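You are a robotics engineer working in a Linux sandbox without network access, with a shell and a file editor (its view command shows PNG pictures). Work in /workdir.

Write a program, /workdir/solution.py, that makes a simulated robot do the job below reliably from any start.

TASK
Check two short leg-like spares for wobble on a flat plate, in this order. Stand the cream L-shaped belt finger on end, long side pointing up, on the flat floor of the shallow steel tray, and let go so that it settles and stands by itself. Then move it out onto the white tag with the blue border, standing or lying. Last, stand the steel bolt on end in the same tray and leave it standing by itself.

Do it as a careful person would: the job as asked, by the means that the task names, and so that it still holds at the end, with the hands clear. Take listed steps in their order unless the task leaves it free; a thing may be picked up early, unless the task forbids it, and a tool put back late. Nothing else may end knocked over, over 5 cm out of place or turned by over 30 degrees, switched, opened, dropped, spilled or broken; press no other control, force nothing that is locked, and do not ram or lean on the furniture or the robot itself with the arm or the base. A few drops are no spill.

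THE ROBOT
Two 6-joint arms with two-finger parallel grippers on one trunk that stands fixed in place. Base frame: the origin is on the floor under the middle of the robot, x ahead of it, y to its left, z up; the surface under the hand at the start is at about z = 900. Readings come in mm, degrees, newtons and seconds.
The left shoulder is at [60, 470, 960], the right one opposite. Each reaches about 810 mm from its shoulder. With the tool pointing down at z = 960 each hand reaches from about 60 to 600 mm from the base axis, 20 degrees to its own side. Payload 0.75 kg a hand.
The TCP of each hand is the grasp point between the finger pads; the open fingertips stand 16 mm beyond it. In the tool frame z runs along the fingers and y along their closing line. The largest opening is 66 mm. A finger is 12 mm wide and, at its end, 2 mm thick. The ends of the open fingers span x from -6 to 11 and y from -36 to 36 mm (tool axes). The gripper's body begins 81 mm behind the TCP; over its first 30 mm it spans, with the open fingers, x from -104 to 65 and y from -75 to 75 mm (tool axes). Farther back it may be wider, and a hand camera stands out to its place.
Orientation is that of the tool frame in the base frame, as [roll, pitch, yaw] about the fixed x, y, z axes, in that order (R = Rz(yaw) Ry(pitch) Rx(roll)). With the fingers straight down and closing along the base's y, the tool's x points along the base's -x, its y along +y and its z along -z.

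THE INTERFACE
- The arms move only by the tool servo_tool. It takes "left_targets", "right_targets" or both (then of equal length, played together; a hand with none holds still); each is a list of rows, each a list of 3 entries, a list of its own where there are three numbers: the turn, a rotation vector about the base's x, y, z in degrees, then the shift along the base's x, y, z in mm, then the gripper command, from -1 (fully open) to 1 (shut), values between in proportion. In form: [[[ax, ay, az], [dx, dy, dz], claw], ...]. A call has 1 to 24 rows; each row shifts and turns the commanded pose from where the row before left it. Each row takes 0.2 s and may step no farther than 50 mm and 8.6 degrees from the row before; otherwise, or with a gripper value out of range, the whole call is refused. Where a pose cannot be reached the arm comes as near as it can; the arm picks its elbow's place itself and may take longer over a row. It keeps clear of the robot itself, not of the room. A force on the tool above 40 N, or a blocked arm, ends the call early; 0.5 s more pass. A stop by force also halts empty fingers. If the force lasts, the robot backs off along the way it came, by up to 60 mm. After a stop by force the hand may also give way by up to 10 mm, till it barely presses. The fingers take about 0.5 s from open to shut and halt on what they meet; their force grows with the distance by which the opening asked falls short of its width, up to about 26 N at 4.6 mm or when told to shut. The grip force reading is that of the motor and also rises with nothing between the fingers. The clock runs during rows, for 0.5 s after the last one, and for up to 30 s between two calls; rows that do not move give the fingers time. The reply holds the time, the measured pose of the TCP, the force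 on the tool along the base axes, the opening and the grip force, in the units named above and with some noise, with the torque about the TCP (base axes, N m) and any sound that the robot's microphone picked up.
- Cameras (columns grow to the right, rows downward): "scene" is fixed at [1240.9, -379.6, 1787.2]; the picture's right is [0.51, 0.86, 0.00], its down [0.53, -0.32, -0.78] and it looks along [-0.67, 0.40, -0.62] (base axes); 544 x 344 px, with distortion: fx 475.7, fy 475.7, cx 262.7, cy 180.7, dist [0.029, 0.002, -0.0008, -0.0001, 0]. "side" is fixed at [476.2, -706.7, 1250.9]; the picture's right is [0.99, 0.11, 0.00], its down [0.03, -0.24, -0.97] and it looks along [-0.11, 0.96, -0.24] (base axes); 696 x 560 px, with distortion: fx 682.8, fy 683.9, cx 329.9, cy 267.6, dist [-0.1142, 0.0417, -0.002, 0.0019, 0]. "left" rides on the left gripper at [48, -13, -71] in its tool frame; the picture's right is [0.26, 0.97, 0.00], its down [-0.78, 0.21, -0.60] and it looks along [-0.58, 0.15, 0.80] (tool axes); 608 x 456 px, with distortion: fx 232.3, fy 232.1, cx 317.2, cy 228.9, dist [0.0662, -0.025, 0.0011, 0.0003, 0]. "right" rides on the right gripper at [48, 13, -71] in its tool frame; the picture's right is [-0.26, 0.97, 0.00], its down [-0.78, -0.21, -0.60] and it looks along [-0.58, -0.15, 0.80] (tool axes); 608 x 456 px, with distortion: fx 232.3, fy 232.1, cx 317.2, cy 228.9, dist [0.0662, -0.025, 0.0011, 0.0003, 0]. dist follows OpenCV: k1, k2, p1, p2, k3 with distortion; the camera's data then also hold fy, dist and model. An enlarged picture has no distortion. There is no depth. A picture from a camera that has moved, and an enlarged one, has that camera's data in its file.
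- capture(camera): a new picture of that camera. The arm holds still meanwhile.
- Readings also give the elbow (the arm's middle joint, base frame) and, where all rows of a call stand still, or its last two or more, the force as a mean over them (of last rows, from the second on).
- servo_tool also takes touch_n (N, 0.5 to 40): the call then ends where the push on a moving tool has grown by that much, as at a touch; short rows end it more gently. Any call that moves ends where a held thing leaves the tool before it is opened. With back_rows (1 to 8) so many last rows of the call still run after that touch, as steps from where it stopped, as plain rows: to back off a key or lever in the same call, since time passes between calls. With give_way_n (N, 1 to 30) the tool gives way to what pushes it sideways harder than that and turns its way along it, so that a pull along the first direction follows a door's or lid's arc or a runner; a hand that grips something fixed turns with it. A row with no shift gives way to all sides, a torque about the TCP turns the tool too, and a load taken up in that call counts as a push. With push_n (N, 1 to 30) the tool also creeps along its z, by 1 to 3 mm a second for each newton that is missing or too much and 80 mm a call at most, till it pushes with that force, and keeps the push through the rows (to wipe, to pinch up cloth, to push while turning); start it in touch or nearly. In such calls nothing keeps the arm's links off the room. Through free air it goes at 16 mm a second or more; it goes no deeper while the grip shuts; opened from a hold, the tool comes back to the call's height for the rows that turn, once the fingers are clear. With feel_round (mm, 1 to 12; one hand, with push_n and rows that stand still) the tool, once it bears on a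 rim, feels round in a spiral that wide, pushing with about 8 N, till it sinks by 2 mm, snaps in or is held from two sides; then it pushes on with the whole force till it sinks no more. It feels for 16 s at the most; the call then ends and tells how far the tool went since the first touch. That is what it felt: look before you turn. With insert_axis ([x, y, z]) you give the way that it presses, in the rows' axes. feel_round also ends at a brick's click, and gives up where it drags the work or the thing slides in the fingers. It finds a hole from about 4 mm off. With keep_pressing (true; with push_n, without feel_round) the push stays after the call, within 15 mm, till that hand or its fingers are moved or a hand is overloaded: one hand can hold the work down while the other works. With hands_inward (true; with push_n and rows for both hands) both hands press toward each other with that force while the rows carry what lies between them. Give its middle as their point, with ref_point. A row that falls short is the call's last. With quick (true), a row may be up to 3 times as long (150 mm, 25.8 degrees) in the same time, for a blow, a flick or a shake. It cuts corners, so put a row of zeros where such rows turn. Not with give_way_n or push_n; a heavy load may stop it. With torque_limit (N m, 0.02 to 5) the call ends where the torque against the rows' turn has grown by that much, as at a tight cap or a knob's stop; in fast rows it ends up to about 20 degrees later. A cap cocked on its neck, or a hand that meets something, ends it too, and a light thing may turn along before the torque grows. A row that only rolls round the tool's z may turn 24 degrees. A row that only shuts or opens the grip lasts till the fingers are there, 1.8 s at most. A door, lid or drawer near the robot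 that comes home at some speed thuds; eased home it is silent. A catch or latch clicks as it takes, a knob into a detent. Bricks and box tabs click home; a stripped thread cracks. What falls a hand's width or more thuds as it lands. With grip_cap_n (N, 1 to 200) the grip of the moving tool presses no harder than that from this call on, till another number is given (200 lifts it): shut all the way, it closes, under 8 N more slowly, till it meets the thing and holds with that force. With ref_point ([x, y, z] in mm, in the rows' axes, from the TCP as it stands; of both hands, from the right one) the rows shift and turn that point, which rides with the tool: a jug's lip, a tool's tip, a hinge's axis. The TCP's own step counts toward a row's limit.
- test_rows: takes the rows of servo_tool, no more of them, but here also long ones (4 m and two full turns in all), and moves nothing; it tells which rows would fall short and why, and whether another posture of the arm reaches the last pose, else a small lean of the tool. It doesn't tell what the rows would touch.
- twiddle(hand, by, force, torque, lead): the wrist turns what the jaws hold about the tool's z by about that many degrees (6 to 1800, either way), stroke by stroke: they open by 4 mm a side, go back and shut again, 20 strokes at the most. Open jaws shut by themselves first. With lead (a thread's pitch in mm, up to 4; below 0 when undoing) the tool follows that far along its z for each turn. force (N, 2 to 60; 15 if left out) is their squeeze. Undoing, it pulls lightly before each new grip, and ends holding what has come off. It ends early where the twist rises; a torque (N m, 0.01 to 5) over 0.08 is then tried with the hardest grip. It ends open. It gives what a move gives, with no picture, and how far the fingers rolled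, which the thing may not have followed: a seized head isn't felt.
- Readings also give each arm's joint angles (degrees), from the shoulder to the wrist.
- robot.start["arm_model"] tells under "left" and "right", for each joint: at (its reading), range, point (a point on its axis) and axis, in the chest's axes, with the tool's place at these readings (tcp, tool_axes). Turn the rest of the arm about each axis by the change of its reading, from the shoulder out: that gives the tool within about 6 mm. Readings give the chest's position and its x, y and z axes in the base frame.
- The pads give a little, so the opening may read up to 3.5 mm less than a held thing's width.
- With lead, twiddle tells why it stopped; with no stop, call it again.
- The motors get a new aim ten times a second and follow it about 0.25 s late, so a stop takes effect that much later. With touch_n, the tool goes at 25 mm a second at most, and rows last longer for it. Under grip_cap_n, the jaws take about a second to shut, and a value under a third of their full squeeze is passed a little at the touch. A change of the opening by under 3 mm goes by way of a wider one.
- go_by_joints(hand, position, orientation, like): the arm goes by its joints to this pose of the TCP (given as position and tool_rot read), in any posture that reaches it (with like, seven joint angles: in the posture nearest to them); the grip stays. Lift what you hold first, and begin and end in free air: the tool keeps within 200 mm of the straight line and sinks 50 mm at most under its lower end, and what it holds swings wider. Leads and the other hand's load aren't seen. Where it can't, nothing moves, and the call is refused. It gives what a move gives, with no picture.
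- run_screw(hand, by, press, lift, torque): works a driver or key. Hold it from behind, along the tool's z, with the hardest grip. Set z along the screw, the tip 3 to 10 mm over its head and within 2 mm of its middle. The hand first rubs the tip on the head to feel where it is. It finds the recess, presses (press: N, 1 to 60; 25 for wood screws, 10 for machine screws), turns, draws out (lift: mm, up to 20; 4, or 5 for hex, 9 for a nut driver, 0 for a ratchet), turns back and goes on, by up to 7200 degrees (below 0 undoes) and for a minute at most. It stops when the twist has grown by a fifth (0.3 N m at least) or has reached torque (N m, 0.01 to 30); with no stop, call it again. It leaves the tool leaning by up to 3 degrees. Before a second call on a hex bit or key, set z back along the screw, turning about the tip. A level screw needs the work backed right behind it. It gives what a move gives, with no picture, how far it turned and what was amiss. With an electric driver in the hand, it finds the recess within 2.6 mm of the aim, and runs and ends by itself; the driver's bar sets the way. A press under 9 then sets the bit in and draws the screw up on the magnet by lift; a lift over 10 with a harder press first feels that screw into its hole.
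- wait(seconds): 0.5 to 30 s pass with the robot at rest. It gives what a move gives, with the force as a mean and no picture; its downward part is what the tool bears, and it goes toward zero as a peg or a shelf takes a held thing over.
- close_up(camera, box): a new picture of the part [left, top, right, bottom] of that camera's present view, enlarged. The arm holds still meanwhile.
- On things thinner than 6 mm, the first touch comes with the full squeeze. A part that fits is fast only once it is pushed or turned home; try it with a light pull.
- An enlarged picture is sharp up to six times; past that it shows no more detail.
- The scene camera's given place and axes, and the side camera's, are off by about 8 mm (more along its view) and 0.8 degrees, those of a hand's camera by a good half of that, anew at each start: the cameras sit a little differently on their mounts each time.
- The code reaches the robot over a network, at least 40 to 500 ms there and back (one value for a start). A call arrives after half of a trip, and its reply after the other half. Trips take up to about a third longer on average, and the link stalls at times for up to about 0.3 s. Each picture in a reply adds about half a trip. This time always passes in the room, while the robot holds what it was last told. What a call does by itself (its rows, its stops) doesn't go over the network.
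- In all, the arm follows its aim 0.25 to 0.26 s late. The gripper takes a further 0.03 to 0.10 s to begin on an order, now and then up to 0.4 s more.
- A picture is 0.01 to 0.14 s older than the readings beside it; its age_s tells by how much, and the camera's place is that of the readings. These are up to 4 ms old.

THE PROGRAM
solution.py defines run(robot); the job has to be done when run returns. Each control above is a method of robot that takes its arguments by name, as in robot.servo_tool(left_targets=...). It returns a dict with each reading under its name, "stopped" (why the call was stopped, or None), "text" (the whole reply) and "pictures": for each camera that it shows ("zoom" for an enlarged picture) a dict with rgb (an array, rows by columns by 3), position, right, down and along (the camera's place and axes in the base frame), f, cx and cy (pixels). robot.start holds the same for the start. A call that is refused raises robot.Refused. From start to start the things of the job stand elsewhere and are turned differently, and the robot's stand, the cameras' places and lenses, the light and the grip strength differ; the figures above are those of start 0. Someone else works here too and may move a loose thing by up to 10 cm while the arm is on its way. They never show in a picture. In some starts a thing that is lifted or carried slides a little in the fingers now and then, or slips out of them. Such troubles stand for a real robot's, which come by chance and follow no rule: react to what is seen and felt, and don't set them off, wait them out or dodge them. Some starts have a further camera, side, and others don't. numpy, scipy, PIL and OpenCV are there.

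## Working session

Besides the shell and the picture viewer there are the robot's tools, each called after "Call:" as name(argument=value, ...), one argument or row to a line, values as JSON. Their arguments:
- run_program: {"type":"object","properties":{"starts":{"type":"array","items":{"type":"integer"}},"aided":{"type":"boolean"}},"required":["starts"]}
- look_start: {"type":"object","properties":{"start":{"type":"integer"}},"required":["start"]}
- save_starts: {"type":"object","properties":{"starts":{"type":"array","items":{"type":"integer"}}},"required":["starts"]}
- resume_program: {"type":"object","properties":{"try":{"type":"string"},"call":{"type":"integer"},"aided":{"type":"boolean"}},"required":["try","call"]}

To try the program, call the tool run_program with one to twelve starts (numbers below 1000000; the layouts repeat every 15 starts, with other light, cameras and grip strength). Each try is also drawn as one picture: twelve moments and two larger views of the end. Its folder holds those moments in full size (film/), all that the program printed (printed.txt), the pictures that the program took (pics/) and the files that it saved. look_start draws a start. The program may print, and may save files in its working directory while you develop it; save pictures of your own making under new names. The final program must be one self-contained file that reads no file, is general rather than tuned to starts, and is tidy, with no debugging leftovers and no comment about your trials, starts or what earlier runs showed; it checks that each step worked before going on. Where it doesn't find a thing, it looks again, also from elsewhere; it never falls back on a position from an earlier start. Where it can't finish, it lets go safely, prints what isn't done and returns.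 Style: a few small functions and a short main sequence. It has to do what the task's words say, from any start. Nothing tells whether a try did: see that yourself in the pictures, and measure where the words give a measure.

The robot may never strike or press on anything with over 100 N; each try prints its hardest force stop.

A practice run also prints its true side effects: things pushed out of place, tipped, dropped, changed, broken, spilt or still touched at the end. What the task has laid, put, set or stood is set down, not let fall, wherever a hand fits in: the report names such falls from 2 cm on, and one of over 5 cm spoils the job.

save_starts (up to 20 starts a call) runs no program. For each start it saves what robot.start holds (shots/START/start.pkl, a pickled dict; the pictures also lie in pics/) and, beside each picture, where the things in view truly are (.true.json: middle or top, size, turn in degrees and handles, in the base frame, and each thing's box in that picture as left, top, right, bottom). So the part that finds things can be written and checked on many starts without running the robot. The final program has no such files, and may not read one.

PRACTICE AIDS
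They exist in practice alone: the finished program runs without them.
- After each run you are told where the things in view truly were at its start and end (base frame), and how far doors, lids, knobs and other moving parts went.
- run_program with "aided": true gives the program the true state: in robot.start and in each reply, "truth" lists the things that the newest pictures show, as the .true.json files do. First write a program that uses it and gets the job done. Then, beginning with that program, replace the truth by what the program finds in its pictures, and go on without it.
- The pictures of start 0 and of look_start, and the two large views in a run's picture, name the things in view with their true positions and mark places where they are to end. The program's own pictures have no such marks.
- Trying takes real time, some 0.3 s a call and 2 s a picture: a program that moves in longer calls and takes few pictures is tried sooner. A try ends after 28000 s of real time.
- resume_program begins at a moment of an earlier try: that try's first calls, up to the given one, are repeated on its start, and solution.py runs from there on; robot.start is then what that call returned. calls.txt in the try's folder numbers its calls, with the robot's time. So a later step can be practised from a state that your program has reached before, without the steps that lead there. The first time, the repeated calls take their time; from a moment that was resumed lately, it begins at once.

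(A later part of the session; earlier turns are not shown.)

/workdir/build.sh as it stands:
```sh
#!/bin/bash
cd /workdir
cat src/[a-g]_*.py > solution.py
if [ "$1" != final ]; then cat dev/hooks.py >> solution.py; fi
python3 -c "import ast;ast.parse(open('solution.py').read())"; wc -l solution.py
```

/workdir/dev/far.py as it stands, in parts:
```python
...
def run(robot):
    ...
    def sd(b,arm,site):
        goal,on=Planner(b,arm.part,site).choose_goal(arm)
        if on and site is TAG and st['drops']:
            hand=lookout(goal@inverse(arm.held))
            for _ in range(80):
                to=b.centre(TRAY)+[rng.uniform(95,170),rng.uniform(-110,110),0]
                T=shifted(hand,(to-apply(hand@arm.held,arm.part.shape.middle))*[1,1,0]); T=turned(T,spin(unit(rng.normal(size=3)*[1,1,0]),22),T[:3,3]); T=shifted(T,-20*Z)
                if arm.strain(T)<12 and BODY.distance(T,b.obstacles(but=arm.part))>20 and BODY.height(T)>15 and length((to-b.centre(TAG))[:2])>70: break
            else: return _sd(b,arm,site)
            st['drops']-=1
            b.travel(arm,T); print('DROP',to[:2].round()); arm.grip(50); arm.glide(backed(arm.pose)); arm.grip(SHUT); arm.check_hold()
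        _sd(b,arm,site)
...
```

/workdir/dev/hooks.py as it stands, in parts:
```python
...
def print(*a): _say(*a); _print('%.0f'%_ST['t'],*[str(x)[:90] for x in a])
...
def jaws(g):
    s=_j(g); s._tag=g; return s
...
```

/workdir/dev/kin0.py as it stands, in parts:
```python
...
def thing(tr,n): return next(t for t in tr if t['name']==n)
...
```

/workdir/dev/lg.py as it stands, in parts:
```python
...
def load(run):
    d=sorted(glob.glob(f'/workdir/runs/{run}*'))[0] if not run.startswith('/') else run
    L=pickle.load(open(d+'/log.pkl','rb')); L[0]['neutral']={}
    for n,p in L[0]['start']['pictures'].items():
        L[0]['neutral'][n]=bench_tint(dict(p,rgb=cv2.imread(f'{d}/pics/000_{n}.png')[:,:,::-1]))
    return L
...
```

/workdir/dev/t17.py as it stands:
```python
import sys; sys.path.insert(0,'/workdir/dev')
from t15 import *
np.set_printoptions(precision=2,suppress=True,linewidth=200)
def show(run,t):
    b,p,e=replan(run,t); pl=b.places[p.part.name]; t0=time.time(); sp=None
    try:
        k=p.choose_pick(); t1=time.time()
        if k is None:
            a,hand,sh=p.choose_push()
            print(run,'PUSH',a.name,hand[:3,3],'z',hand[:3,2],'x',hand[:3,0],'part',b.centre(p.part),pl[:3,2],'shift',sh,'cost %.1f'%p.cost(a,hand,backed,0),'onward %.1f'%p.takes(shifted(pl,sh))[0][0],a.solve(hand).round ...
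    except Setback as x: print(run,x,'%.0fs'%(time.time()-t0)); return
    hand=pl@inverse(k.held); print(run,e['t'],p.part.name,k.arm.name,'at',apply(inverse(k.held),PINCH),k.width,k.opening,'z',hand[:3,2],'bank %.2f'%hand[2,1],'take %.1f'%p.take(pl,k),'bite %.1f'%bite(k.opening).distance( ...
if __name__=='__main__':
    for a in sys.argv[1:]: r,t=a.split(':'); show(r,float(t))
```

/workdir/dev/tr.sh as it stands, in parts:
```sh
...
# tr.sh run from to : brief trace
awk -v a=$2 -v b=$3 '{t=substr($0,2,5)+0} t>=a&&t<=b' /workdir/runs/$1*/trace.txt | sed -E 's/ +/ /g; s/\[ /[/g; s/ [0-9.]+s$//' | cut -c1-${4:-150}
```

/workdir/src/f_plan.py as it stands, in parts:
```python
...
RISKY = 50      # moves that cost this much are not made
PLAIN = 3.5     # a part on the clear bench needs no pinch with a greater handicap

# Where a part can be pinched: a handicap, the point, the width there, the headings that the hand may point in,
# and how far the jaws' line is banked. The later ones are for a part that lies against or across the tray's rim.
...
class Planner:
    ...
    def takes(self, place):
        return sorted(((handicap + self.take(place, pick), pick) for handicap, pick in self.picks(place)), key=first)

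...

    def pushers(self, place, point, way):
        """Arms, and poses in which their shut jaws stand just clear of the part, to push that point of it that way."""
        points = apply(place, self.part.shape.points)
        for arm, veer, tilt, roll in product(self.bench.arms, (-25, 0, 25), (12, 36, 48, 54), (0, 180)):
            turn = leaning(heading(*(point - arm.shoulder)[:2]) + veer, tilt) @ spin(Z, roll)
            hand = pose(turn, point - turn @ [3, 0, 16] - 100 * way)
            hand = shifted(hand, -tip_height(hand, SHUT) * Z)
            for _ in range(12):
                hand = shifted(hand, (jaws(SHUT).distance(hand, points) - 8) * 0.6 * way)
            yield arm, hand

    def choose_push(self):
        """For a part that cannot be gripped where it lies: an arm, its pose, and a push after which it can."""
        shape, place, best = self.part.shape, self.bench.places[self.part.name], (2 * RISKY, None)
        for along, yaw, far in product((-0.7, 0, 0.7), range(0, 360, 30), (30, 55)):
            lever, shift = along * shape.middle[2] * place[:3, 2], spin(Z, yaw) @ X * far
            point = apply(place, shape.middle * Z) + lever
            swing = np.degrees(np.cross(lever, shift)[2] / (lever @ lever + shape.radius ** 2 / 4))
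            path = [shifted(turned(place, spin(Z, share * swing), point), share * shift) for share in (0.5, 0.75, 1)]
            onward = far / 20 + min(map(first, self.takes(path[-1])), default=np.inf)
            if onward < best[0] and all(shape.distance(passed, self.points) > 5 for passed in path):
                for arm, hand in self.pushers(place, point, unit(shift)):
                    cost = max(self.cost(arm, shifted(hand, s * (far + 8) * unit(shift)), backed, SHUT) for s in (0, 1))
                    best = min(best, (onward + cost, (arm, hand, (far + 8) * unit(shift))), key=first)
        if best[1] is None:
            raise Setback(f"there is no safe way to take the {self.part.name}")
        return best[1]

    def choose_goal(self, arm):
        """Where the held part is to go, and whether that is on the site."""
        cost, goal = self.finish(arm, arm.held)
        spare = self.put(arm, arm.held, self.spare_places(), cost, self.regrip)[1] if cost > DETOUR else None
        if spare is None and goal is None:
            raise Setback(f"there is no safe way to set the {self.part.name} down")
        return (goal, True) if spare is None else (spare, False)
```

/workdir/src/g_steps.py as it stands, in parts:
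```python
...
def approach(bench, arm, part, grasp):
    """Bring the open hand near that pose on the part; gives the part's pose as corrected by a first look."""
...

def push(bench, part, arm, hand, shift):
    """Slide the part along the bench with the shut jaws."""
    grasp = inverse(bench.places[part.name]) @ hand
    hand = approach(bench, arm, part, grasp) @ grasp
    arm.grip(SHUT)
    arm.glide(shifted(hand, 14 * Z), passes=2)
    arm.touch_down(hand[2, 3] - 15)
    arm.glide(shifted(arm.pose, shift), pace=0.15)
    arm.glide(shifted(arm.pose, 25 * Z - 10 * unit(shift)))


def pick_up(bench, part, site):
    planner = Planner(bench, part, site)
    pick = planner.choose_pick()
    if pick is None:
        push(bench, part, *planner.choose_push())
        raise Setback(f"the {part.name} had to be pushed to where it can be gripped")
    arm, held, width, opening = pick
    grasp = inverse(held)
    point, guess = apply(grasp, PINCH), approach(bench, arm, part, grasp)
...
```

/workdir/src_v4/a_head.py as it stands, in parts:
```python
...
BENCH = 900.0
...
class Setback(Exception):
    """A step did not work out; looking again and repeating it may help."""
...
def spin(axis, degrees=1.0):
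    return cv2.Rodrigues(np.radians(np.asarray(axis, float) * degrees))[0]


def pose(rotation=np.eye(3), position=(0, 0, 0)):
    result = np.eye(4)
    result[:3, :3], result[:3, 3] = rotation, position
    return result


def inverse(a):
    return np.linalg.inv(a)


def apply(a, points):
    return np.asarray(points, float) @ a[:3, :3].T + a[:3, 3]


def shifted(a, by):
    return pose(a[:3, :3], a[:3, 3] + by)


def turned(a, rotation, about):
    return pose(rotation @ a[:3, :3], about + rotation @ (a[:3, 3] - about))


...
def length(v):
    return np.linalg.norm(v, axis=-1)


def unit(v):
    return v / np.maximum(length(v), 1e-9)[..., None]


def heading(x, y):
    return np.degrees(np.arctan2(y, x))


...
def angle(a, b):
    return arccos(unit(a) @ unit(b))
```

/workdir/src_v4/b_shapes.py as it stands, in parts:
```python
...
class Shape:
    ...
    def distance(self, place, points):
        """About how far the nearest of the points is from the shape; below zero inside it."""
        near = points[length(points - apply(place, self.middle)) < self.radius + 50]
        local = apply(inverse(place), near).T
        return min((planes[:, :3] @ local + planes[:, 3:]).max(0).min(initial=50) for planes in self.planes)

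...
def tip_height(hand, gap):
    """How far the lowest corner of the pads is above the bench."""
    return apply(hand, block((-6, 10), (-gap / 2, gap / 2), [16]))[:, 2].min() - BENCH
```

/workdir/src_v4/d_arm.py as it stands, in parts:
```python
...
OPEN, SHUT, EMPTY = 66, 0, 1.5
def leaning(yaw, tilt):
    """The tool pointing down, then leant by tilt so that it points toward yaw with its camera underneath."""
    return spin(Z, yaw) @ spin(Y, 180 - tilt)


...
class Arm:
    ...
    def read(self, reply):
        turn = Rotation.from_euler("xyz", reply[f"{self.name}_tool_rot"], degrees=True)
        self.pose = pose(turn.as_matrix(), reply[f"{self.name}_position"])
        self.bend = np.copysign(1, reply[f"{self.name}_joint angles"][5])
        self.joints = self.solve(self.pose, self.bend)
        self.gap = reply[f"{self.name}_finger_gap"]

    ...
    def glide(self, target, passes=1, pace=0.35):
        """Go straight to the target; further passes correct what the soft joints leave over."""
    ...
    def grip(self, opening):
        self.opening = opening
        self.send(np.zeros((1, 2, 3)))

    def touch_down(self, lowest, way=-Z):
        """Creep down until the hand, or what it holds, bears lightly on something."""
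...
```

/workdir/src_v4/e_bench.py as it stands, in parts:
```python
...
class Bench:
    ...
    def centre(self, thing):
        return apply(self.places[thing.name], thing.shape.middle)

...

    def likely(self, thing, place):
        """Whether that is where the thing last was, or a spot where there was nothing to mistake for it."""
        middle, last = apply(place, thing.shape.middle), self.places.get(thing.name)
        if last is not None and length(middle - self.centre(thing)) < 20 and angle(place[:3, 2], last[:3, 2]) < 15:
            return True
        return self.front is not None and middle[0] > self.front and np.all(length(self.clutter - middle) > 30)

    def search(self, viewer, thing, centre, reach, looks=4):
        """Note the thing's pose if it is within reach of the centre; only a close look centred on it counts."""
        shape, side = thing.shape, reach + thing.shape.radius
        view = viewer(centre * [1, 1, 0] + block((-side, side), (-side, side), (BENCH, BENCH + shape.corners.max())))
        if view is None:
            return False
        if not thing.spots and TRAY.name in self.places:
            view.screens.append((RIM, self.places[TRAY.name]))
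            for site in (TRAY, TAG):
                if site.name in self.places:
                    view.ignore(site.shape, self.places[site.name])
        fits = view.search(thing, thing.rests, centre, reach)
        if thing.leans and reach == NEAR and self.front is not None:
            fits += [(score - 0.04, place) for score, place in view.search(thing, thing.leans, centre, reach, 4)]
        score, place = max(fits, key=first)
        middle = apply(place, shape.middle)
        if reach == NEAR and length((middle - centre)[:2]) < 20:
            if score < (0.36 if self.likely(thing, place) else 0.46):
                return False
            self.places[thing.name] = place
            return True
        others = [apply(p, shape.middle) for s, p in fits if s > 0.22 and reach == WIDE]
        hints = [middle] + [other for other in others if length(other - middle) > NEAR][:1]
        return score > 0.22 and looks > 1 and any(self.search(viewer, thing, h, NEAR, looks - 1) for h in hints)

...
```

```bash
cd /workdir && python3 - <<'E'
p='src/f_plan.py'; s=open(p).read()
old=s[s.index("    def pushers(self, place, point, way):"):s.index("    def choose_goal(self, arm):")]
new='''    def pushers(self, place, point, way):
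        """Arms, and poses in which their shut jaws stand a run-up short of pushing that point of the part that way."""
        points = apply(place, self.part.shape.points)
        for arm, veer, tilt, roll in product(self.bench.arms, (-25, 0, 25), (12, 36, 48, 54), (0, 180)):
            turn = leaning(heading(*(point - arm.shoulder)[:2]) + veer, tilt) @ spin(Z, roll)
            hand = pose(turn, point - turn @ [3, 0, 16] - 100 * way)
            hand = shifted(hand, -tip_height(hand, SHUT) * Z)
            for _ in range(8):
                hand = shifted(hand, jaws(SHUT).distance(hand, points) * way)
            if jaws(SHUT).distance(hand, points) < 0.5 and jaws(SHUT).distance(shifted(hand, -RUN_UP * way), points) > 7:
                yield arm, shifted(hand, -RUN_UP * way)

    def choose_push(self):
        """For a part that cannot be gripped where it lies: an arm, its pose, and a stroke after which it can."""
        shape, place, best = self.part.shape, self.bench.places[self.part.name], (2 * RISKY, None)
        for along, yaw, far in product((-0.7, 0, 0.7), range(0, 360, 30), (35, 60)):
            lever, way = along * shape.middle[2] * place[:3, 2], spin(Z, yaw) @ X
            point, stroke = apply(place, shape.middle * Z) + lever, (RUN_UP + far) * way
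            swing = np.degrees(np.cross(lever, way)[2] / (lever @ lever + shape.radius ** 2 / 4))
            path = [shifted(turned(place, spin(Z, gone * swing), point), gone * way) for gone in (15, far - 15, far)]
            onward = far / 20 + min(map(first, self.takes(path[-1])), default=np.inf)
            if onward < best[0] and all(shape.distance(passed, self.points) > 4 for passed in path):
                for arm, hand in self.pushers(place, point, way):
                    cost = max(self.cost(arm, end, backed, SHUT) for end in (hand, shifted(hand, stroke)))
                    best = min(best, (onward + cost, (arm, hand, stroke)), key=first)
        if best[1] is None:
            raise Setback(f"there is no safe way to take the {self.part.name}")
        return best[1]

'''
s=s.replace(old,new)
s=s.replace("PLAIN = 3.5     # a part on the clear bench needs no pinch with a greater handicap\n","PLAIN = 3.5     # a part on the clear bench needs no pinch with a greater handicap\nRUN_UP = 14     # how far from a part the jaws come down to push it\n")
open(p,'w').write(s)

p='src/g_steps.py'; s=open(p).read()
old=s[s.index("def push(bench"):s.index("def pick_up(")]
new='''def push(bench, part, arm, hand, stroke):
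    """Slide the part along the bench with the shut jaws."""
    grasp = inverse(bench.places[part.name]) @ hand
    hand = approach(bench, arm, part, grasp) @ grasp
    arm.grip(SHUT)
    arm.glide(shifted(hand, 14 * Z), passes=2)
    arm.touch_down(hand[2, 3] - 15)
    arm.glide(shifted(arm.pose, stroke + Z), passes=3, pace=0.15)
    arm.glide(shifted(arm.pose, 35 * Z - 10 * unit(stroke)))
    arm.grip(OPEN)


'''
s=s.replace(old,new); open(p,'w').write(s)

p='src/e_bench.py'; s=open(p).read()
old=s[s.index("    def likely(self"):s.index("    def search(self, viewer")]
new='''    def pass_mark(self, thing, place):
        """The score that a fit there needs: low where the thing last was, or where nothing can be mistaken for it."""
        middle, last = apply(place, thing.shape.middle), self.places.get(thing.name)
        if last is not None and length(middle - self.centre(thing)) < 20 and angle(place[:3, 2], last[:3, 2]) < 15:
            return 0.36
        tallest = self.clutter[length((self.clutter - middle)[:, :2]) < 22, 2].max(initial=0) - BENCH
        if tallest > 60:
            return np.inf
        return 0.36 if self.front is not None and middle[0] > self.front and tallest < 0 else 0.46

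'''
s=s.replace(old,new).replace("if score < (0.36 if self.likely(thing, place) else 0.46):","if score < self.pass_mark(thing, place):")
open(p,'w').write(s)
E
grep -n "likely" -r src dev/*.py | head; timeout 500 python3 dev/t17.py 018_start139:303.5 018_start139:343 018_start147:1287 017_start123:127 020_start154:306 020_start153:399 020_start150:552
```

```text
018_start139 there is no safe way to take the belt finger 4s
018_start139 PUSH left [650.79 154.77 918.82] z [ 0.51 -0.3  -0.81] x [-0.7   0.41 -0.59] part [610.79 101.39 904.34] [ 0.44  0.86 -0.26] shift [-64.09 -37.     0.  ] cost 7.5 onward inf [-28.  45.  54.  -3.  45.   4.] 4s
018_start147 PUSH right [555.26 -57.13 918.82] z [ 0.44  0.39 -0.81] x [-0.6  -0.54 -0.59] part [567.02 -34.91 907.82] [ 0.97 -0.24 -0.02] shift [-37.    64.09   0.  ] cost 7.6 onward 34.1 [39. 39. 65.  3. 40. -4.] 17s
017_start123 PUSH right [593.71 -90.99 918.82] z [ 0.46  0.36 -0.81] x [-0.64 -0.5  -0.59] part [578.92 -22.87 912.61] [ 0.52 -0.86 -0.02] shift [-24.5   42.44   0.  ] cost 10.5 onward 19.1 [35. 42. 61.  3. 42. -5.] 5s
020_start154 there is no safe way to take the belt finger 7s
020_start153 there is no safe way to take the belt finger 9s
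020_start150 there is no safe way to take the belt finger 4s
```

```bash
cd /workdir && ./build.sh && cat dev/far.py >> solution.py && sed -i 's/rng.uniform(95,170),rng.uniform(-110,110)/rng.uniform(80,130),rng.uniform(-70,70)/; s/st={.drops.:2,.force.:{FINGER.name:1,BOLT.name:1}}/st={"drops":1,"force":{FINGER.name:2,BOLT.name:1}}/' solution.py && tail -22 solution.py | head -8
```

```text
1121 solution.py
    seed=int(abs(robot.start['left_position'][0])*10); rng=np.random.default_rng(seed); st={"drops":1,"force":{FINGER.name:2,BOLT.name:1}}
    _sd=set_down; _cp=Planner.choose_pick
    def cp(p):
        c=p.bench.centre(p.part)
        if st['force'][p.part.name] and c[2]<925 and (p.part is BOLT or st['drops']<2):
            st['force'][p.part.name]-=1; print('FORCE',c.round()); return None
        return _cp(p)
    Planner.choose_pick=cp
```

Call:
run_program(
  starts=[151,155,158,160],
)

```text
start 151: the program ran to its end; ended at 895 s after 328 calls; force stops 0; side effects: none; picture: runs/021_start151/film.png
truly, at the start (base frame, mm): spare belt finger middle [412.0, -31.0, 915.0], turned 0.0 degrees; weighing tray inside top [440.0, 100.0, 901.0], turned 0.0 degrees; batch tag middle [610.0, 180.0, 901.0], turned -148.0 degrees; bolt middle [420.0, 250.0, 909.0], turned 0.0 degrees; marker pen middle [380.0, -230.0, 909.0], turned 0.0 degrees; weighing tray middle [440.0, 100.0, 909.0], turned 0.0 degrees; plate group middle [625.0, 330.0, 983.0], turned 0.0 degrees; gauge jaw middle [610.0, -194.0, 952.0], slid to 0.0 (shut 27.0, open 0.0); plate group middle [625.0, 405.0, 983.0], turned 0.0 degrees; setting block middle [570.0, -355.0, 950.0], turned 0.0 degrees
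truly, at the end (base frame, mm): spare belt finger middle [613.0, 179.0, 950.0], turned -10.0 degrees; weighing tray inside top [440.0, 103.0, 901.0], turned -1.0 degrees; batch tag middle [611.0, 181.0, 901.0], turned -148.0 degrees; bolt middle [439.0, 99.0, 929.0], turned -156.0 degrees; bench scale tare button middle [552.0, -601.0, 956.0], slid to -0.0 (shut 0.0, open 2.0); marker pen middle [380.0, -230.0, 909.0], turned 0.0 degrees
truly, parts that move: gauge jaw slides from 27 (shut) to 0 (open) mm: 0 at the start, 0 to 0 on the way, 0 at the end; bench scale tare button slides from 0 (shut) to 2 (open) mm: -0 at the start, -0 to -0 on the way, -0 at the end; test button slides from 0 (shut) to 4 (open) mm: -0 at the start, -0 to -0 on the way, -0 at the end; tester power switch turns from 0 (shut) to 60 (open) degrees: 0 at the start, 0 to 0 on the way, 0 at the end; top bench drawer slides from 0 (shut) to 380 (open) mm: 0 at the start, 0 to 0 on the way, 0 at the end; middle bench drawer slides from 0 (shut) to 380 (open) mm: 0 at the start, 0 to 0 on the way, 0 at the end
15 FORCE [402. -44. 917.]
95 Setback: the belt finger had to be pushed to where it can be gripped.
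106 FORCE [398. -41. 917.]
151 Setback: the belt finger had to be pushed to where it can be gripped.
225 Setback: the right arm was stopped: stopped in row 10 (right hand): the held thing left th
454 DROP [533. 152.]
459 Setback: the belt finger has slipped out of the hand.
640 FORCE [416. 250. 907.]
703 Setback: the bolt had to be pushed to where it can be gripped.
882 Done.

start 155: the program ran to its end; ended at 892 s after 286 calls; force stops 0; side effects: none; picture: runs/021_start155/film.png
truly, at the start (base frame, mm): spare belt finger middle [412.0, -281.0, 915.0], turned 0.0 degrees; weighing tray inside top [440.0, -150.0, 901.0], turned 0.0 degrees; batch tag middle [543.0, -106.0, 901.0], turned -85.0 degrees; bolt middle [420.0, 0.0, 909.0], turned 0.0 degrees; weighing tray middle [440.0, -150.0, 909.0], turned 0.0 degrees; marker pen middle [380.0, -480.0, 909.0], turned 0.0 degrees; plate group middle [625.0, 80.0, 983.0], turned 0.0 degrees; plate group middle [625.0, 155.0, 983.0], turned 0.0 degrees; plate group middle [625.0, 230.0, 983.0], turned 0.0 degrees; gauge jaw middle [610.0, -444.0, 952.0], slid to 0.0 (shut 27.0, open 0.0); torn plate group middle [625.0, 305.0, 983.0], turned 0.0 degrees
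truly, at the end (base frame, mm): spare belt finger middle [542.0, -110.0, 950.0], turned -20.0 degrees; weighing tray inside top [440.0, -150.0, 901.0], turned 0.0 degrees; batch tag middle [546.0, -110.0, 901.0], turned -85.0 degrees; bolt middle [438.0, -153.0, 929.0], turned -174.0 degrees; marker pen middle [380.0, -480.0, 909.0], turned 0.0 degrees; rubber stamp middle [542.0, 580.0, 939.0], turned 90.0 degrees; setting block middle [570.0, -605.0, 950.0], turned 0.0 degrees
truly, parts that move: gauge jaw slides from 27 (shut) to 0 (open) mm: 0 at the start, 0 to 0 on the way, 0 at the end; test button slides from 0 (shut) to 4 (open) mm: -0 at the start, -0 to -0 on the way, -0 at the end; tester power switch turns from 0 (shut) to 60 (open) degrees: 0 at the start, 0 to 0 on the way, 0 at the end; front test probe slides from 0 (shut) to 3 (open) mm: -0 at the start, -0 to -0 on the way, -0 at the end; top bench drawer slides from 0 (shut) to 380 (open) mm: 0 at the start, 0 to 0 on the way, 0 at the end; middle bench drawer slides from 0 (shut) to 380 (open) mm: 0 at the start, 0 to 0 on the way, 0 at the end
16 FORCE [ 415. -276.  916.]
108 Setback: the belt finger had to be pushed to where it can be gripped.
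118 FORCE [ 406. -299.  916.]
180 Setback: the belt finger had to be pushed to where it can be gripped.
347 DROP [ 526. -190.]
353 Setback: the belt finger has slipped out of the hand.
591 FORCE [423.  -7. 908.]
675 Setback: the bolt had to be pushed to where it can be gripped.
877 Done.

start 158: the program crashed; ended at 44 s after 19 calls; force stops 0; side effects: none; picture: runs/021_start158/film.png
truly, at the start (base frame, mm): spare belt finger middle [462.0, -281.0, 915.0], turned 0.0 degrees; weighing tray inside top [490.0, -150.0, 901.0], turned 0.0 degrees; batch tag middle [671.0, -178.0, 901.0], turned 171.0 degrees; bolt middle [470.0, 0.0, 909.0], turned 0.0 degrees; rubber stamp middle [592.0, 580.0, 939.0], turned 90.0 degrees; weighing tray middle [490.0, -150.0, 909.0], turned 0.0 degrees; torn plate group middle [675.0, 305.0, 983.0], turned 0.0 degrees; marker pen middle [430.0, -480.0, 909.0], turned 0.0 degrees; ink pad middle [695.0, 570.0, 908.0], turned 90.0 degrees; plate group middle [675.0, 230.0, 983.0], turned 0.0 degrees; top bench drawer middle [511.0, 290.0, 753.0], slid to 0.0 (shut 0.0, open 380.0); plate group middle [675.0, 155.0, 983.0], turned 0.0 degrees
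truly, at the end (base frame, mm): spare belt finger middle [462.0, -281.0, 915.0], turned 0.0 degrees; weighing tray inside top [490.0, -150.0, 901.0], turned 0.0 degrees; batch tag middle [671.0, -178.0, 901.0], turned 171.0 degrees; bolt middle [470.0, 0.0, 909.0], turned 0.0 degrees; marker pen middle [430.0, -480.0, 909.0], turned 0.0 degrees
truly, parts that move: top bench drawer slides from 0 (shut) to 380 (open) mm: 0 at the start, 0 to 0 on the way, 0 at the end
", line 203, in _run_module_as_main
  File "<frozen runpy>", line 88, in _run_code
  File "solution.py", line 1149, in run
    _run2(robot)
    ~~~~~^^^^^^^
  File "solution.py", line 1120, in run
    try: _run(_Robot(robot))
         ~~~~^^^^^^^^^^^^^^^
  File "solution.py", line 1062, in run
    if not achieve(bench, part, site):
           ~~~~~~~^^^^^^^^^^^^^^^^^^^
  File "solution.py", line 1041, in achieve
    bench.map_clutter()
    ~~~~~~~~~~~~~~~~~^^
  File "solution.py", line 1081, in g
    t=_tm.process_time(); r=f(*a,**k); after(r,_tm.process_time()-t,*a,**k); return r
                            ~^^^^^^^^
  File "solution.py", line 704, in map_clutter
    free |= beyond & self.open_air(view, columns, 3)
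                     ~~~~~~~~~~~~~^^^^^^^^^^^^^^^^^^
  File "solution.py", line 685, in open_air
    level = np.percentile(view.sample(view.light, view.project(floor[length(floor - self.centre(TRAY)) < 250])), 70)
    return _quantile_unchecked(
        a, q, axis, out, overwrite_input, method, keepdims, weights)
    return _ureduce(a,
                    func=_quantile_ureduce_func,
    ...<5 lines>...
                    overwrite_input=overwrite_input,
                    method=method)
    r = func(a, **kwargs)
    result = _quantile(arr,
                       quantiles=q,
    ...<2 lines>...
                       out=out,
                       weights=wgt)
    slices_having_nans = np.isnan(arr[-1, ...])
                                  ~~~^^^^^^^^^
IndexError: index -1 is out of bounds for axis 0 with size 0

start 160: the program ran to its end; ended at 1088 s after 372 calls; force stops 0; side effects: none; picture: runs/021_start160/film.png
truly, at the start (base frame, mm): spare belt finger middle [412.0, -231.0, 915.0], turned 0.0 degrees; weighing tray inside top [440.0, -100.0, 901.0], turned 0.0 degrees; batch tag middle [679.0, -175.0, 901.0], turned 146.0 degrees; bolt middle [420.0, 50.0, 909.0], turned 0.0 degrees; marker pen middle [380.0, -430.0, 909.0], turned 0.0 degrees; weighing tray middle [440.0, -100.0, 909.0], turned 0.0 degrees; gauge jaw middle [610.0, -394.0, 952.0], slid to 0.0 (shut 27.0, open 0.0); plate group middle [625.0, 130.0, 983.0], turned 0.0 degrees; plate group middle [625.0, 205.0, 983.0], turned 0.0 degrees; setting block middle [570.0, -555.0, 950.0], turned 0.0 degrees; plate group middle [625.0, 280.0, 983.0], turned 0.0 degrees
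truly, at the end (base frame, mm): spare belt finger middle [666.0, -164.0, 950.0], turned -80.0 degrees; weighing tray inside top [440.0, -100.0, 901.0], turned 0.0 degrees; batch tag middle [679.0, -175.0, 901.0], turned 146.0 degrees; bolt middle [445.0, -97.0, 929.0], turned -173.0 degrees; marker pen middle [380.0, -430.0, 909.0], turned 0.0 degrees; setting block middle [570.0, -555.0, 950.0], turned 0.0 degrees; rubber stamp middle [542.0, 630.0, 939.0], turned 90.0 degrees
truly, parts that move: gauge jaw slides from 27 (shut) to 0 (open) mm: 0 at the start, 0 to 0 on the way, 0 at the end; test button slides from 0 (shut) to 4 (open) mm: -0 at the start, -0 to -0 on the way, -0 at the end; tester power switch turns from 0 (shut) to 60 (open) degrees: 0 at the start, 0 to 0 on the way, 0 at the end; top bench drawer slides from 0 (shut) to 380 (open) mm: 0 at the start, 0 to 0 on the way, 0 at the end; front test probe slides from 0 (shut) to 3 (open) mm: -0 at the start, -0 to -0 on the way, -0 at the end; probe arm turns from 0 (shut) to 100 (open) degrees: 100 at the start, 100 to 100 on the way, 100 at the end; rear test probe slides from 0 (shut) to 3 (open) mm: -0 at the start, -0 to -0 on the way, -0 at the end; middle bench drawer slides from 0 (shut) to 380 (open) mm: 0 at the start, 0 to 0 on the way, 0 at the end
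16 FORCE [ 389. -233.  916.]
108 Setback: the belt finger had to be pushed to where it can be gripped.
118 FORCE [ 427. -236.  915.]
174 Setback: the belt finger had to be pushed to where it can be gripped.
247 Setback: the right arm was stopped: stopped in row 11 (right hand): the held thing left th
295 Setback: the belt finger has slipped out of the hand.
433 Setback: the right arm was stopped: stopped in row 24 (right hand): the held thing left th
584 DROP [553. -47.]
590 Setback: the belt finger has slipped out of the hand.
814 FORCE [420.  52. 907.]
880 Setback: the bolt had to be pushed to where it can be gripped.
1070 Done.
```

```bash
cd /workdir && cat runs/021_start158/trace.txt | cut -c1-170; python3 - <<'E'
import pickle,numpy as np
np.set_printoptions(precision=1,suppress=True)
L=pickle.load(open('/workdir/runs/021_start158/log.pkl','rb'))
s=L[0]['start']
for k in ('left_position','left_tool_rot','right_position','right_tool_rot'): print(k,s[k])
print({c:(p['position'],p['shape']) for c,p in s['pictures'].items()})
for i,e in enumerate(L[:14]):
    if e['kind']=='close_up': print(i,e['args'])
E
for s in 151 155 160; do echo "== $s"; grep -E "FOUND (belt|bolt)|MISSING|PUSH|FORCE|Setback|DROP" runs/021_start$s/trace.txt | sed -E 's/ +/ /g; s/\[ /[/g; s/\] \[[0-9. -]+\] z/] z/' | cut -c1-125 | uniq -f1 | awk '/FORCE/{c=4} c-->0' | grep -v Setback; done
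```

```text
[  0.0]   fit #1 jaws reach 18 0.99 0.99 0.99 [ 6.5 -1.4 -6.3] z[ 0. -0.  1.] x[ 1.   -0.01 -0.  ] 1.8s
[  0.0]   fit #4 jaws reach 18 0.99 0.99 0.99 [ 1.2  1.8 -2. ] z[-0.   -0.01  1.  ] x[ 1.   -0.01  0.  ] 1.5s
[  7.1]  travel left [ 198.2  558.3 1150.8] err [-1.8 -1.7  0.8] [ 0.1 -0.2 -0.2] q [ 32.6 -33.7 102.6  -0.  110.9  12.8] 0.0s
[ 11.4]  travel right [ 199.  -554.8 1149.7] err [-1.   5.2 -0.3] [ 0.1 -0.6  0.2] q [-31.9 -34.1 103.1   0.4 110.6 -11.9] 0.0s
[ 11.4]   fit #9 tray reach 125 0.85 0.85 0.85 [ 497.7 -158.2  907.4] z[0.   0.02 1.  ] x[ 1. -0. -0.] 3.1s
[ 11.4]   fit #11 tray reach 30 0.83 0.83 0.83 [ 497.7 -157.6  907.8] z[0.   0.02 1.  ] x[ 1. -0. -0.] 2.5s
[ 11.4] FOUND tray [ 494.6 -166.8  910.8] [ 494.6 -167.   901.8] z[0.   0.02 1.  ] x[ 1. -0. -0.]
[ 11.4]   fit #13 tag reach 125 0.13 0.13 0.13 [ 512.5 -174.3  907.3] z[-0.02  0.09  1.  ] x[-0.02  1.   -0.09] 2.6s
[ 11.4]   fit #15 tag reach 125 0.69 0.69 0.69 [ 680.7 -174.8  917.3] z[-0.    0.05  1.  ] x[ 0.99 -0.15  0.01] 2.0s
[ 11.4]   fit #17 tag reach 30 0.48 0.48 0.48 [ 665.4 -201.   899.5] z[-0.    0.04  1.  ] x[-0.99  0.16 -0.01] 2.0s
[ 11.4] FOUND tag [ 666.  -197.1  902.5] [ 666.  -197.2  902. ] z[-0.    0.04  1.  ] x[-0.99  0.16 -0.01]
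[ 11.4]   fit #19 belt finger reach 125 0.11 0.11 0.11 [ 319.7 -244.9  929.7] z[-0.19  0.95 -0.26] x[ 0.06 -0.25 -0.97] 3.9s
[ 11.4]   fit #21 belt finger reach 125 0.42 0.42 0.42 [691.5 -76.  908.9] z[-1.    0.09  0.05] x[0.09 0.99 0.06] 4.0s
[ 11.4]   fit #23 belt finger reach 30 0.47 0.47 0.47 [722.2 -78.9 904.7] z[-1.    0.04  0.03] x[ 0.04  1.   -0.07] 2.1s
[ 11.4]   fit #25 belt finger reach 30 0.47 0.46 0.46 [691.7 -80.1 903.8] z[-1.    0.05  0.03] x[ 0.05  1.   -0.06] 2.1s
[ 11.4]   fit #27 belt finger reach 30 0.48 0.48 0.48 [691.2 -83.2 901.6] z[-1.    0.05  0.03] x[ 0.05  1.   -0.04] 2.0s
[ 11.4] FOUND belt finger [646.1 -49.9 914.3] [694.2 -67.3 913.2] z[-1.    0.05  0.03] x[ 0.05  1.   -0.04]
[ 11.4]   fit #29 bolt reach 125 0.63 0.63 0.63 [446.9 -11.4 910.3] z[ 1.    0.01 -0.06] x[ 0.06 -0.    1.  ] 2.1s
[ 11.4]   fit #31 bolt reach 30 0.63 0.63 0.63 [446.1 -13.1 909. ] z[ 1.    0.01 -0.07] x[0.07 0.   1.  ] 1.3s
[ 11.4] FOUND bolt [474.6 -13.1 906.9] [445.9 -13.4 908.8] z[ 1.    0.01 -0.07] x[0.07 0.   1.  ]
left_position [396.2, 469.7, 1112.7]
left_tool_rot [180.0, -0.7, -179.9]
right_position [289.1, -205.6, 1115.5]
right_tool_rot [-179.5, -0.2, -180.0]
{'scene': (array([ 797.6,  745.9, 1498.1]), (344, 544, 3)), 'right': (array([ 240.6, -191.9, 1185.5]), (456, 608, 3)), 'left': (array([ 347.3,  456.6, 1185.2]), (456, 608, 3)), 'side': (array([1656.6,  -76.2, 1317.8]), (560, 696, 3))}
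1 {'camera': 'left', 'box': [163, 106, 475, 271]}
3 {'camera': 'left', 'box': [0, 0, 525, 328]}
4 {'camera': 'right', 'box': [159, 106, 471, 271]}
6 {'camera': 'right', 'box': [0, 0, 608, 361]}
9 {'camera': 'scene', 'box': [105, 143, 364, 314]}
11 {'camera': 'scene', 'box': [116, 159, 255, 261]}
13 {'camera': 'scene', 'box': [117, 152, 349, 303]}
== 151
[14.9] FORCE [402. -44. 917.]
[14.9] PUSH right [474.7 -81.8 918.8] z[0.54 0.24 -0.81] x[-0.74 -0.33 -0.59] [-49. 0. 0.] 13.0s
[106.3] FOUND belt finger [397.5 -40.7 916.6] z[0.17 0.98 -0.03] x[0.03 0.03 1. ]
[106.3] FORCE [398. -41. 917.]
[106.3] PUSH right [430.3 -97.9 917.7] z[0.13 0.16 -0.98] x[-0.63 -0.75 -0.21] [-42.4 24.5 0. ] 13.7s
[167.0] FOUND belt finger [379.6 -22.5 916.1] z[0.58 0.82 0.02] x[0.01 -0.03 1. ]
[640.2] FORCE [416. 250. 907.]
[640.2] PUSH left [410.5 223.6 917.7] z[0.17 -0.11 -0.98] x[-0.82 0.54 -0.21] [-24.5 42.4 0. ] 34.8s
[711.5] FOUND bolt [401.6 267.9 907. ] z[0.94 -0.35 -0.06] x[0.07 -0. 1. ]
== 155
[16.2] FORCE [415. -276. 916.]
[16.2] PUSH right [445.9 -291.9 917.7] z[0.21 -0. -0.98] x[-0.98 0.01 -0.21] [-42.4 -24.5 0. ] 20.2s
[117.5] FOUND belt finger [405.7 -298.5 916.2] z[0.08 1. 0.02] x[-0. -0.02 1. ]
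[117.5] FORCE [406. -299. 916.]
[117.5] PUSH right [376.7 -264.2 917.7] z[0.18 0.11 -0.98] x[-0.84 -0.5 -0.21] [49. 0. 0.] 19.7s
[193.0] FOUND belt finger [413.7 -322.6 916.9] z[0.52 0.85 -0.04] x[0.01 0.04 1. ]
[591.4] FORCE [423. -7. 908.]
[591.4] PUSH left [399. -43.9 918.8] z[0.34 -0.48 -0.81] x[-0.47 0.66 -0.59] [0. 49. 0.] 37.7s
[687.9] FOUND bolt [436.3 4.3 907.5] z[0.97 -0.25 -0.04] x[0.04 -0.01 1. ]
== 160
[16.2] FORCE [389. -233. 916.]
[16.2] PUSH right [357. -198.6 917.7] z[0.16 0.13 -0.98] x[-0.75 -0.62 -0.21] [49. 0. 0.] 15.0s
[118.2] FOUND belt finger [427.4 -236.3 915.5] z[0.43 0.9 -0.01] x[0.02 0. 1. ]
[118.2] FORCE [427. -236. 915.]
[118.2] PUSH right [409.3 -205.6 917.7] z[0.17 0.12 -0.98] x[-0.8 -0.56 -0.21] [49. 0. 0.] 13.7s
[188.4] FOUND belt finger [455.5 -258.2 917.5] z[0.73 0.68 -0.01] x[-0.11 0.14 0.98]
[813.6] FORCE [420. 52. 907.]
[813.6] PUSH left [444.6 74.2 918.8] z[0.54 -0.23 -0.81] x[-0.75 0.31 -0.59] [-24.5 -42.4 0. ] 19.4s
[892.9] FOUND bolt [399.5 23. 906.9] z[0.86 -0.51 -0.08] x[0.07 -0.04 1. ]
```

View /workdir/runs/021_start158/film.png

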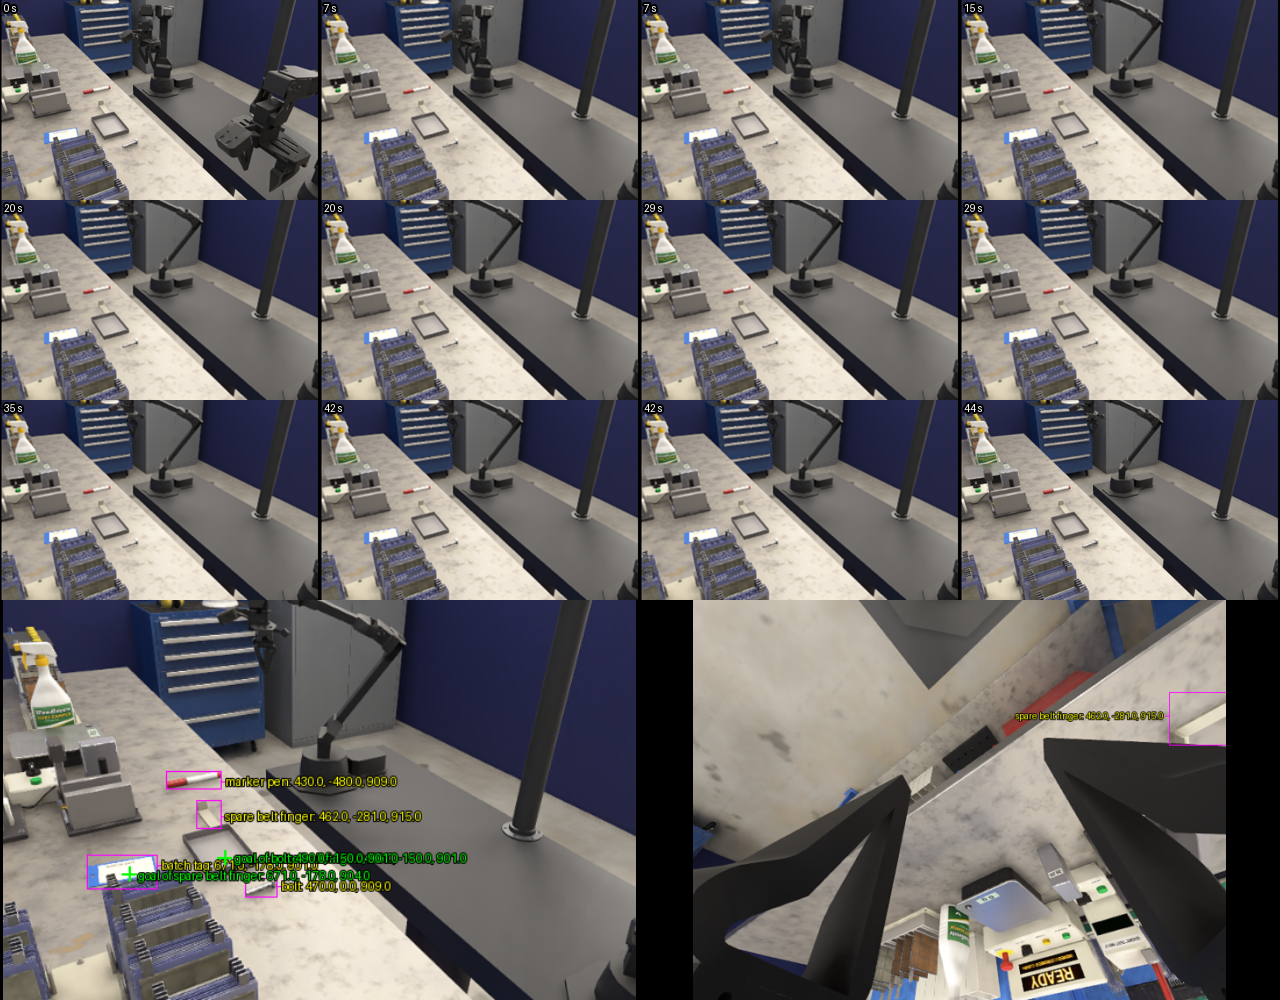

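```bash
cd /workdir && cat > dev/t26.py <<'E'
import glob,re,collections
first=collections.defaultdict(list); later=collections.defaultdict(list)
for d in sorted(glob.glob('/workdir/runs/0[012]*_start*/trace.txt')):
    run=d.split('/')[-2]
    if run<'010': continue
    seen=set(); sc=collections.defaultdict(list)
    for l in open(d):
        if m:=re.search(r'fit #(\d+) (.+) reach (\d+) ([\d.]+)',l): sc[m[2]].append((m[1],float(m[4])))
        elif m:=re.search(r'FOUND (belt finger|bolt|tray|tag) \[\s*(\S+)\s+(\S+)\s+(\S+?)\s*\]',l):
            n=m[1]; s=max(v for k,v in sc[n] if k==sc[n][-1][0])
            (later if n in seen else first)[n+('^' if float(m[4])>922 else '')].append((s,run)); seen.add(n)
for name,D in (('first',first),('later',later)):
    for k,v in sorted(D.items()):
        v.sort(); print(name,k,len(v),'median %.2f'%v[len(v)//2][0],' '.join('%.2f:%s'%(s,r.replace('_start','/')) for s,r in v[:9]))
E
python3 dev/t26.py; ls shots | wc -l; ls shots | sort -n | tr '\n' ' '; ls dev
```

```text
first belt finger 51 median 0.68 0.46:015/66 0.48:021/158 0.50:013/33 0.51:013/34 0.53:013/41 0.54:014/51 0.58:017/122 0.58:021/155 0.60:013/39
first bolt 51 median 0.69 0.53:014/47 0.55:013/43 0.59:013/33 0.60:013/37 0.60:014/50 0.61:014/53 0.61:015/62 0.61:017/131 0.62:013/36
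first tag 51 median 0.80 0.48:021/158 0.69:013/34 0.75:013/31 0.75:013/33 0.75:014/45 0.75:014/53 0.75:015/64 0.75:015/68 0.76:014/16
first tray 51 median 0.84 0.78:018/143 0.78:019/143 0.78:021/155 0.80:013/40 0.80:013/44 0.81:014/45 0.81:014/59 0.81:015/60 0.81:015/62
later belt finger 253 median 0.68 0.36:018/139 0.36:018/139 0.36:018/139 0.36:020/154 0.37:018/139 0.37:018/139 0.37:018/139 0.39:018/139 0.39:018/139
later belt finger^ 210 median 0.64 0.37:013/41 0.37:017/128 0.38:013/41 0.39:017/128 0.40:013/44 0.41:019/139 0.41:019/139 0.42:013/44 0.42:017/131
later bolt 149 median 0.64 0.37:018/141 0.40:018/137 0.40:018/137 0.40:018/147 0.43:018/137 0.43:018/137 0.43:018/141 0.44:018/147 0.45:017/122
later bolt^ 79 median 0.50 0.38:015/64 0.38:017/128 0.41:013/31 0.41:015/66 0.42:013/31 0.42:014/45 0.42:015/64 0.43:015/66 0.44:014/45
later tag 168 median 0.76 0.44:020/154 0.44:020/154 0.45:020/154 0.45:020/154 0.55:021/155 0.58:015/66 0.58:020/150 0.62:013/34 0.63:013/34
later tray 694 median 0.83 0.55:020/150 0.57:020/154 0.61:019/123 0.62:015/64 0.62:019/123 0.62:019/123 0.62:019/123 0.63:017/122 0.63:019/123
20
0 1 2 3 4 5 6 7 8 9 10 11 12 13 14 15 16 17 18 19 an1.py
barev.py
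collect.py
data.py
exp2.py
exp3.py
exp4.py
exp5.py
exp6.py
far.py
getpic.py
holds.py
hooks.py
jaw.py
jawerr.pkl
kin0.py
lg.py
lm.py
mapv.py
rain.py
slip.py
stress.py
sum.py
t1.py
t10.py
t11.py
t12.py
t13.py
t14.py
t15.py
t16.py
t17.py
t18.py
t19.py
t2.py
t20.py
t21.py
t22.py
t23.py
t24.py
t25.py
t25_1.pkl
t25_1.txt
t25_2.pkl
t25_2.txt
t26.py
t3.py
t4.py
t5.py
t5_a.txt
t5_after.txt
t5_b.txt
t5_before.txt
t6.py
t6v.py
t7.py
t8.py
t9.py
tr.sh
v2.py
v3.py
view1.py
vis.py
```

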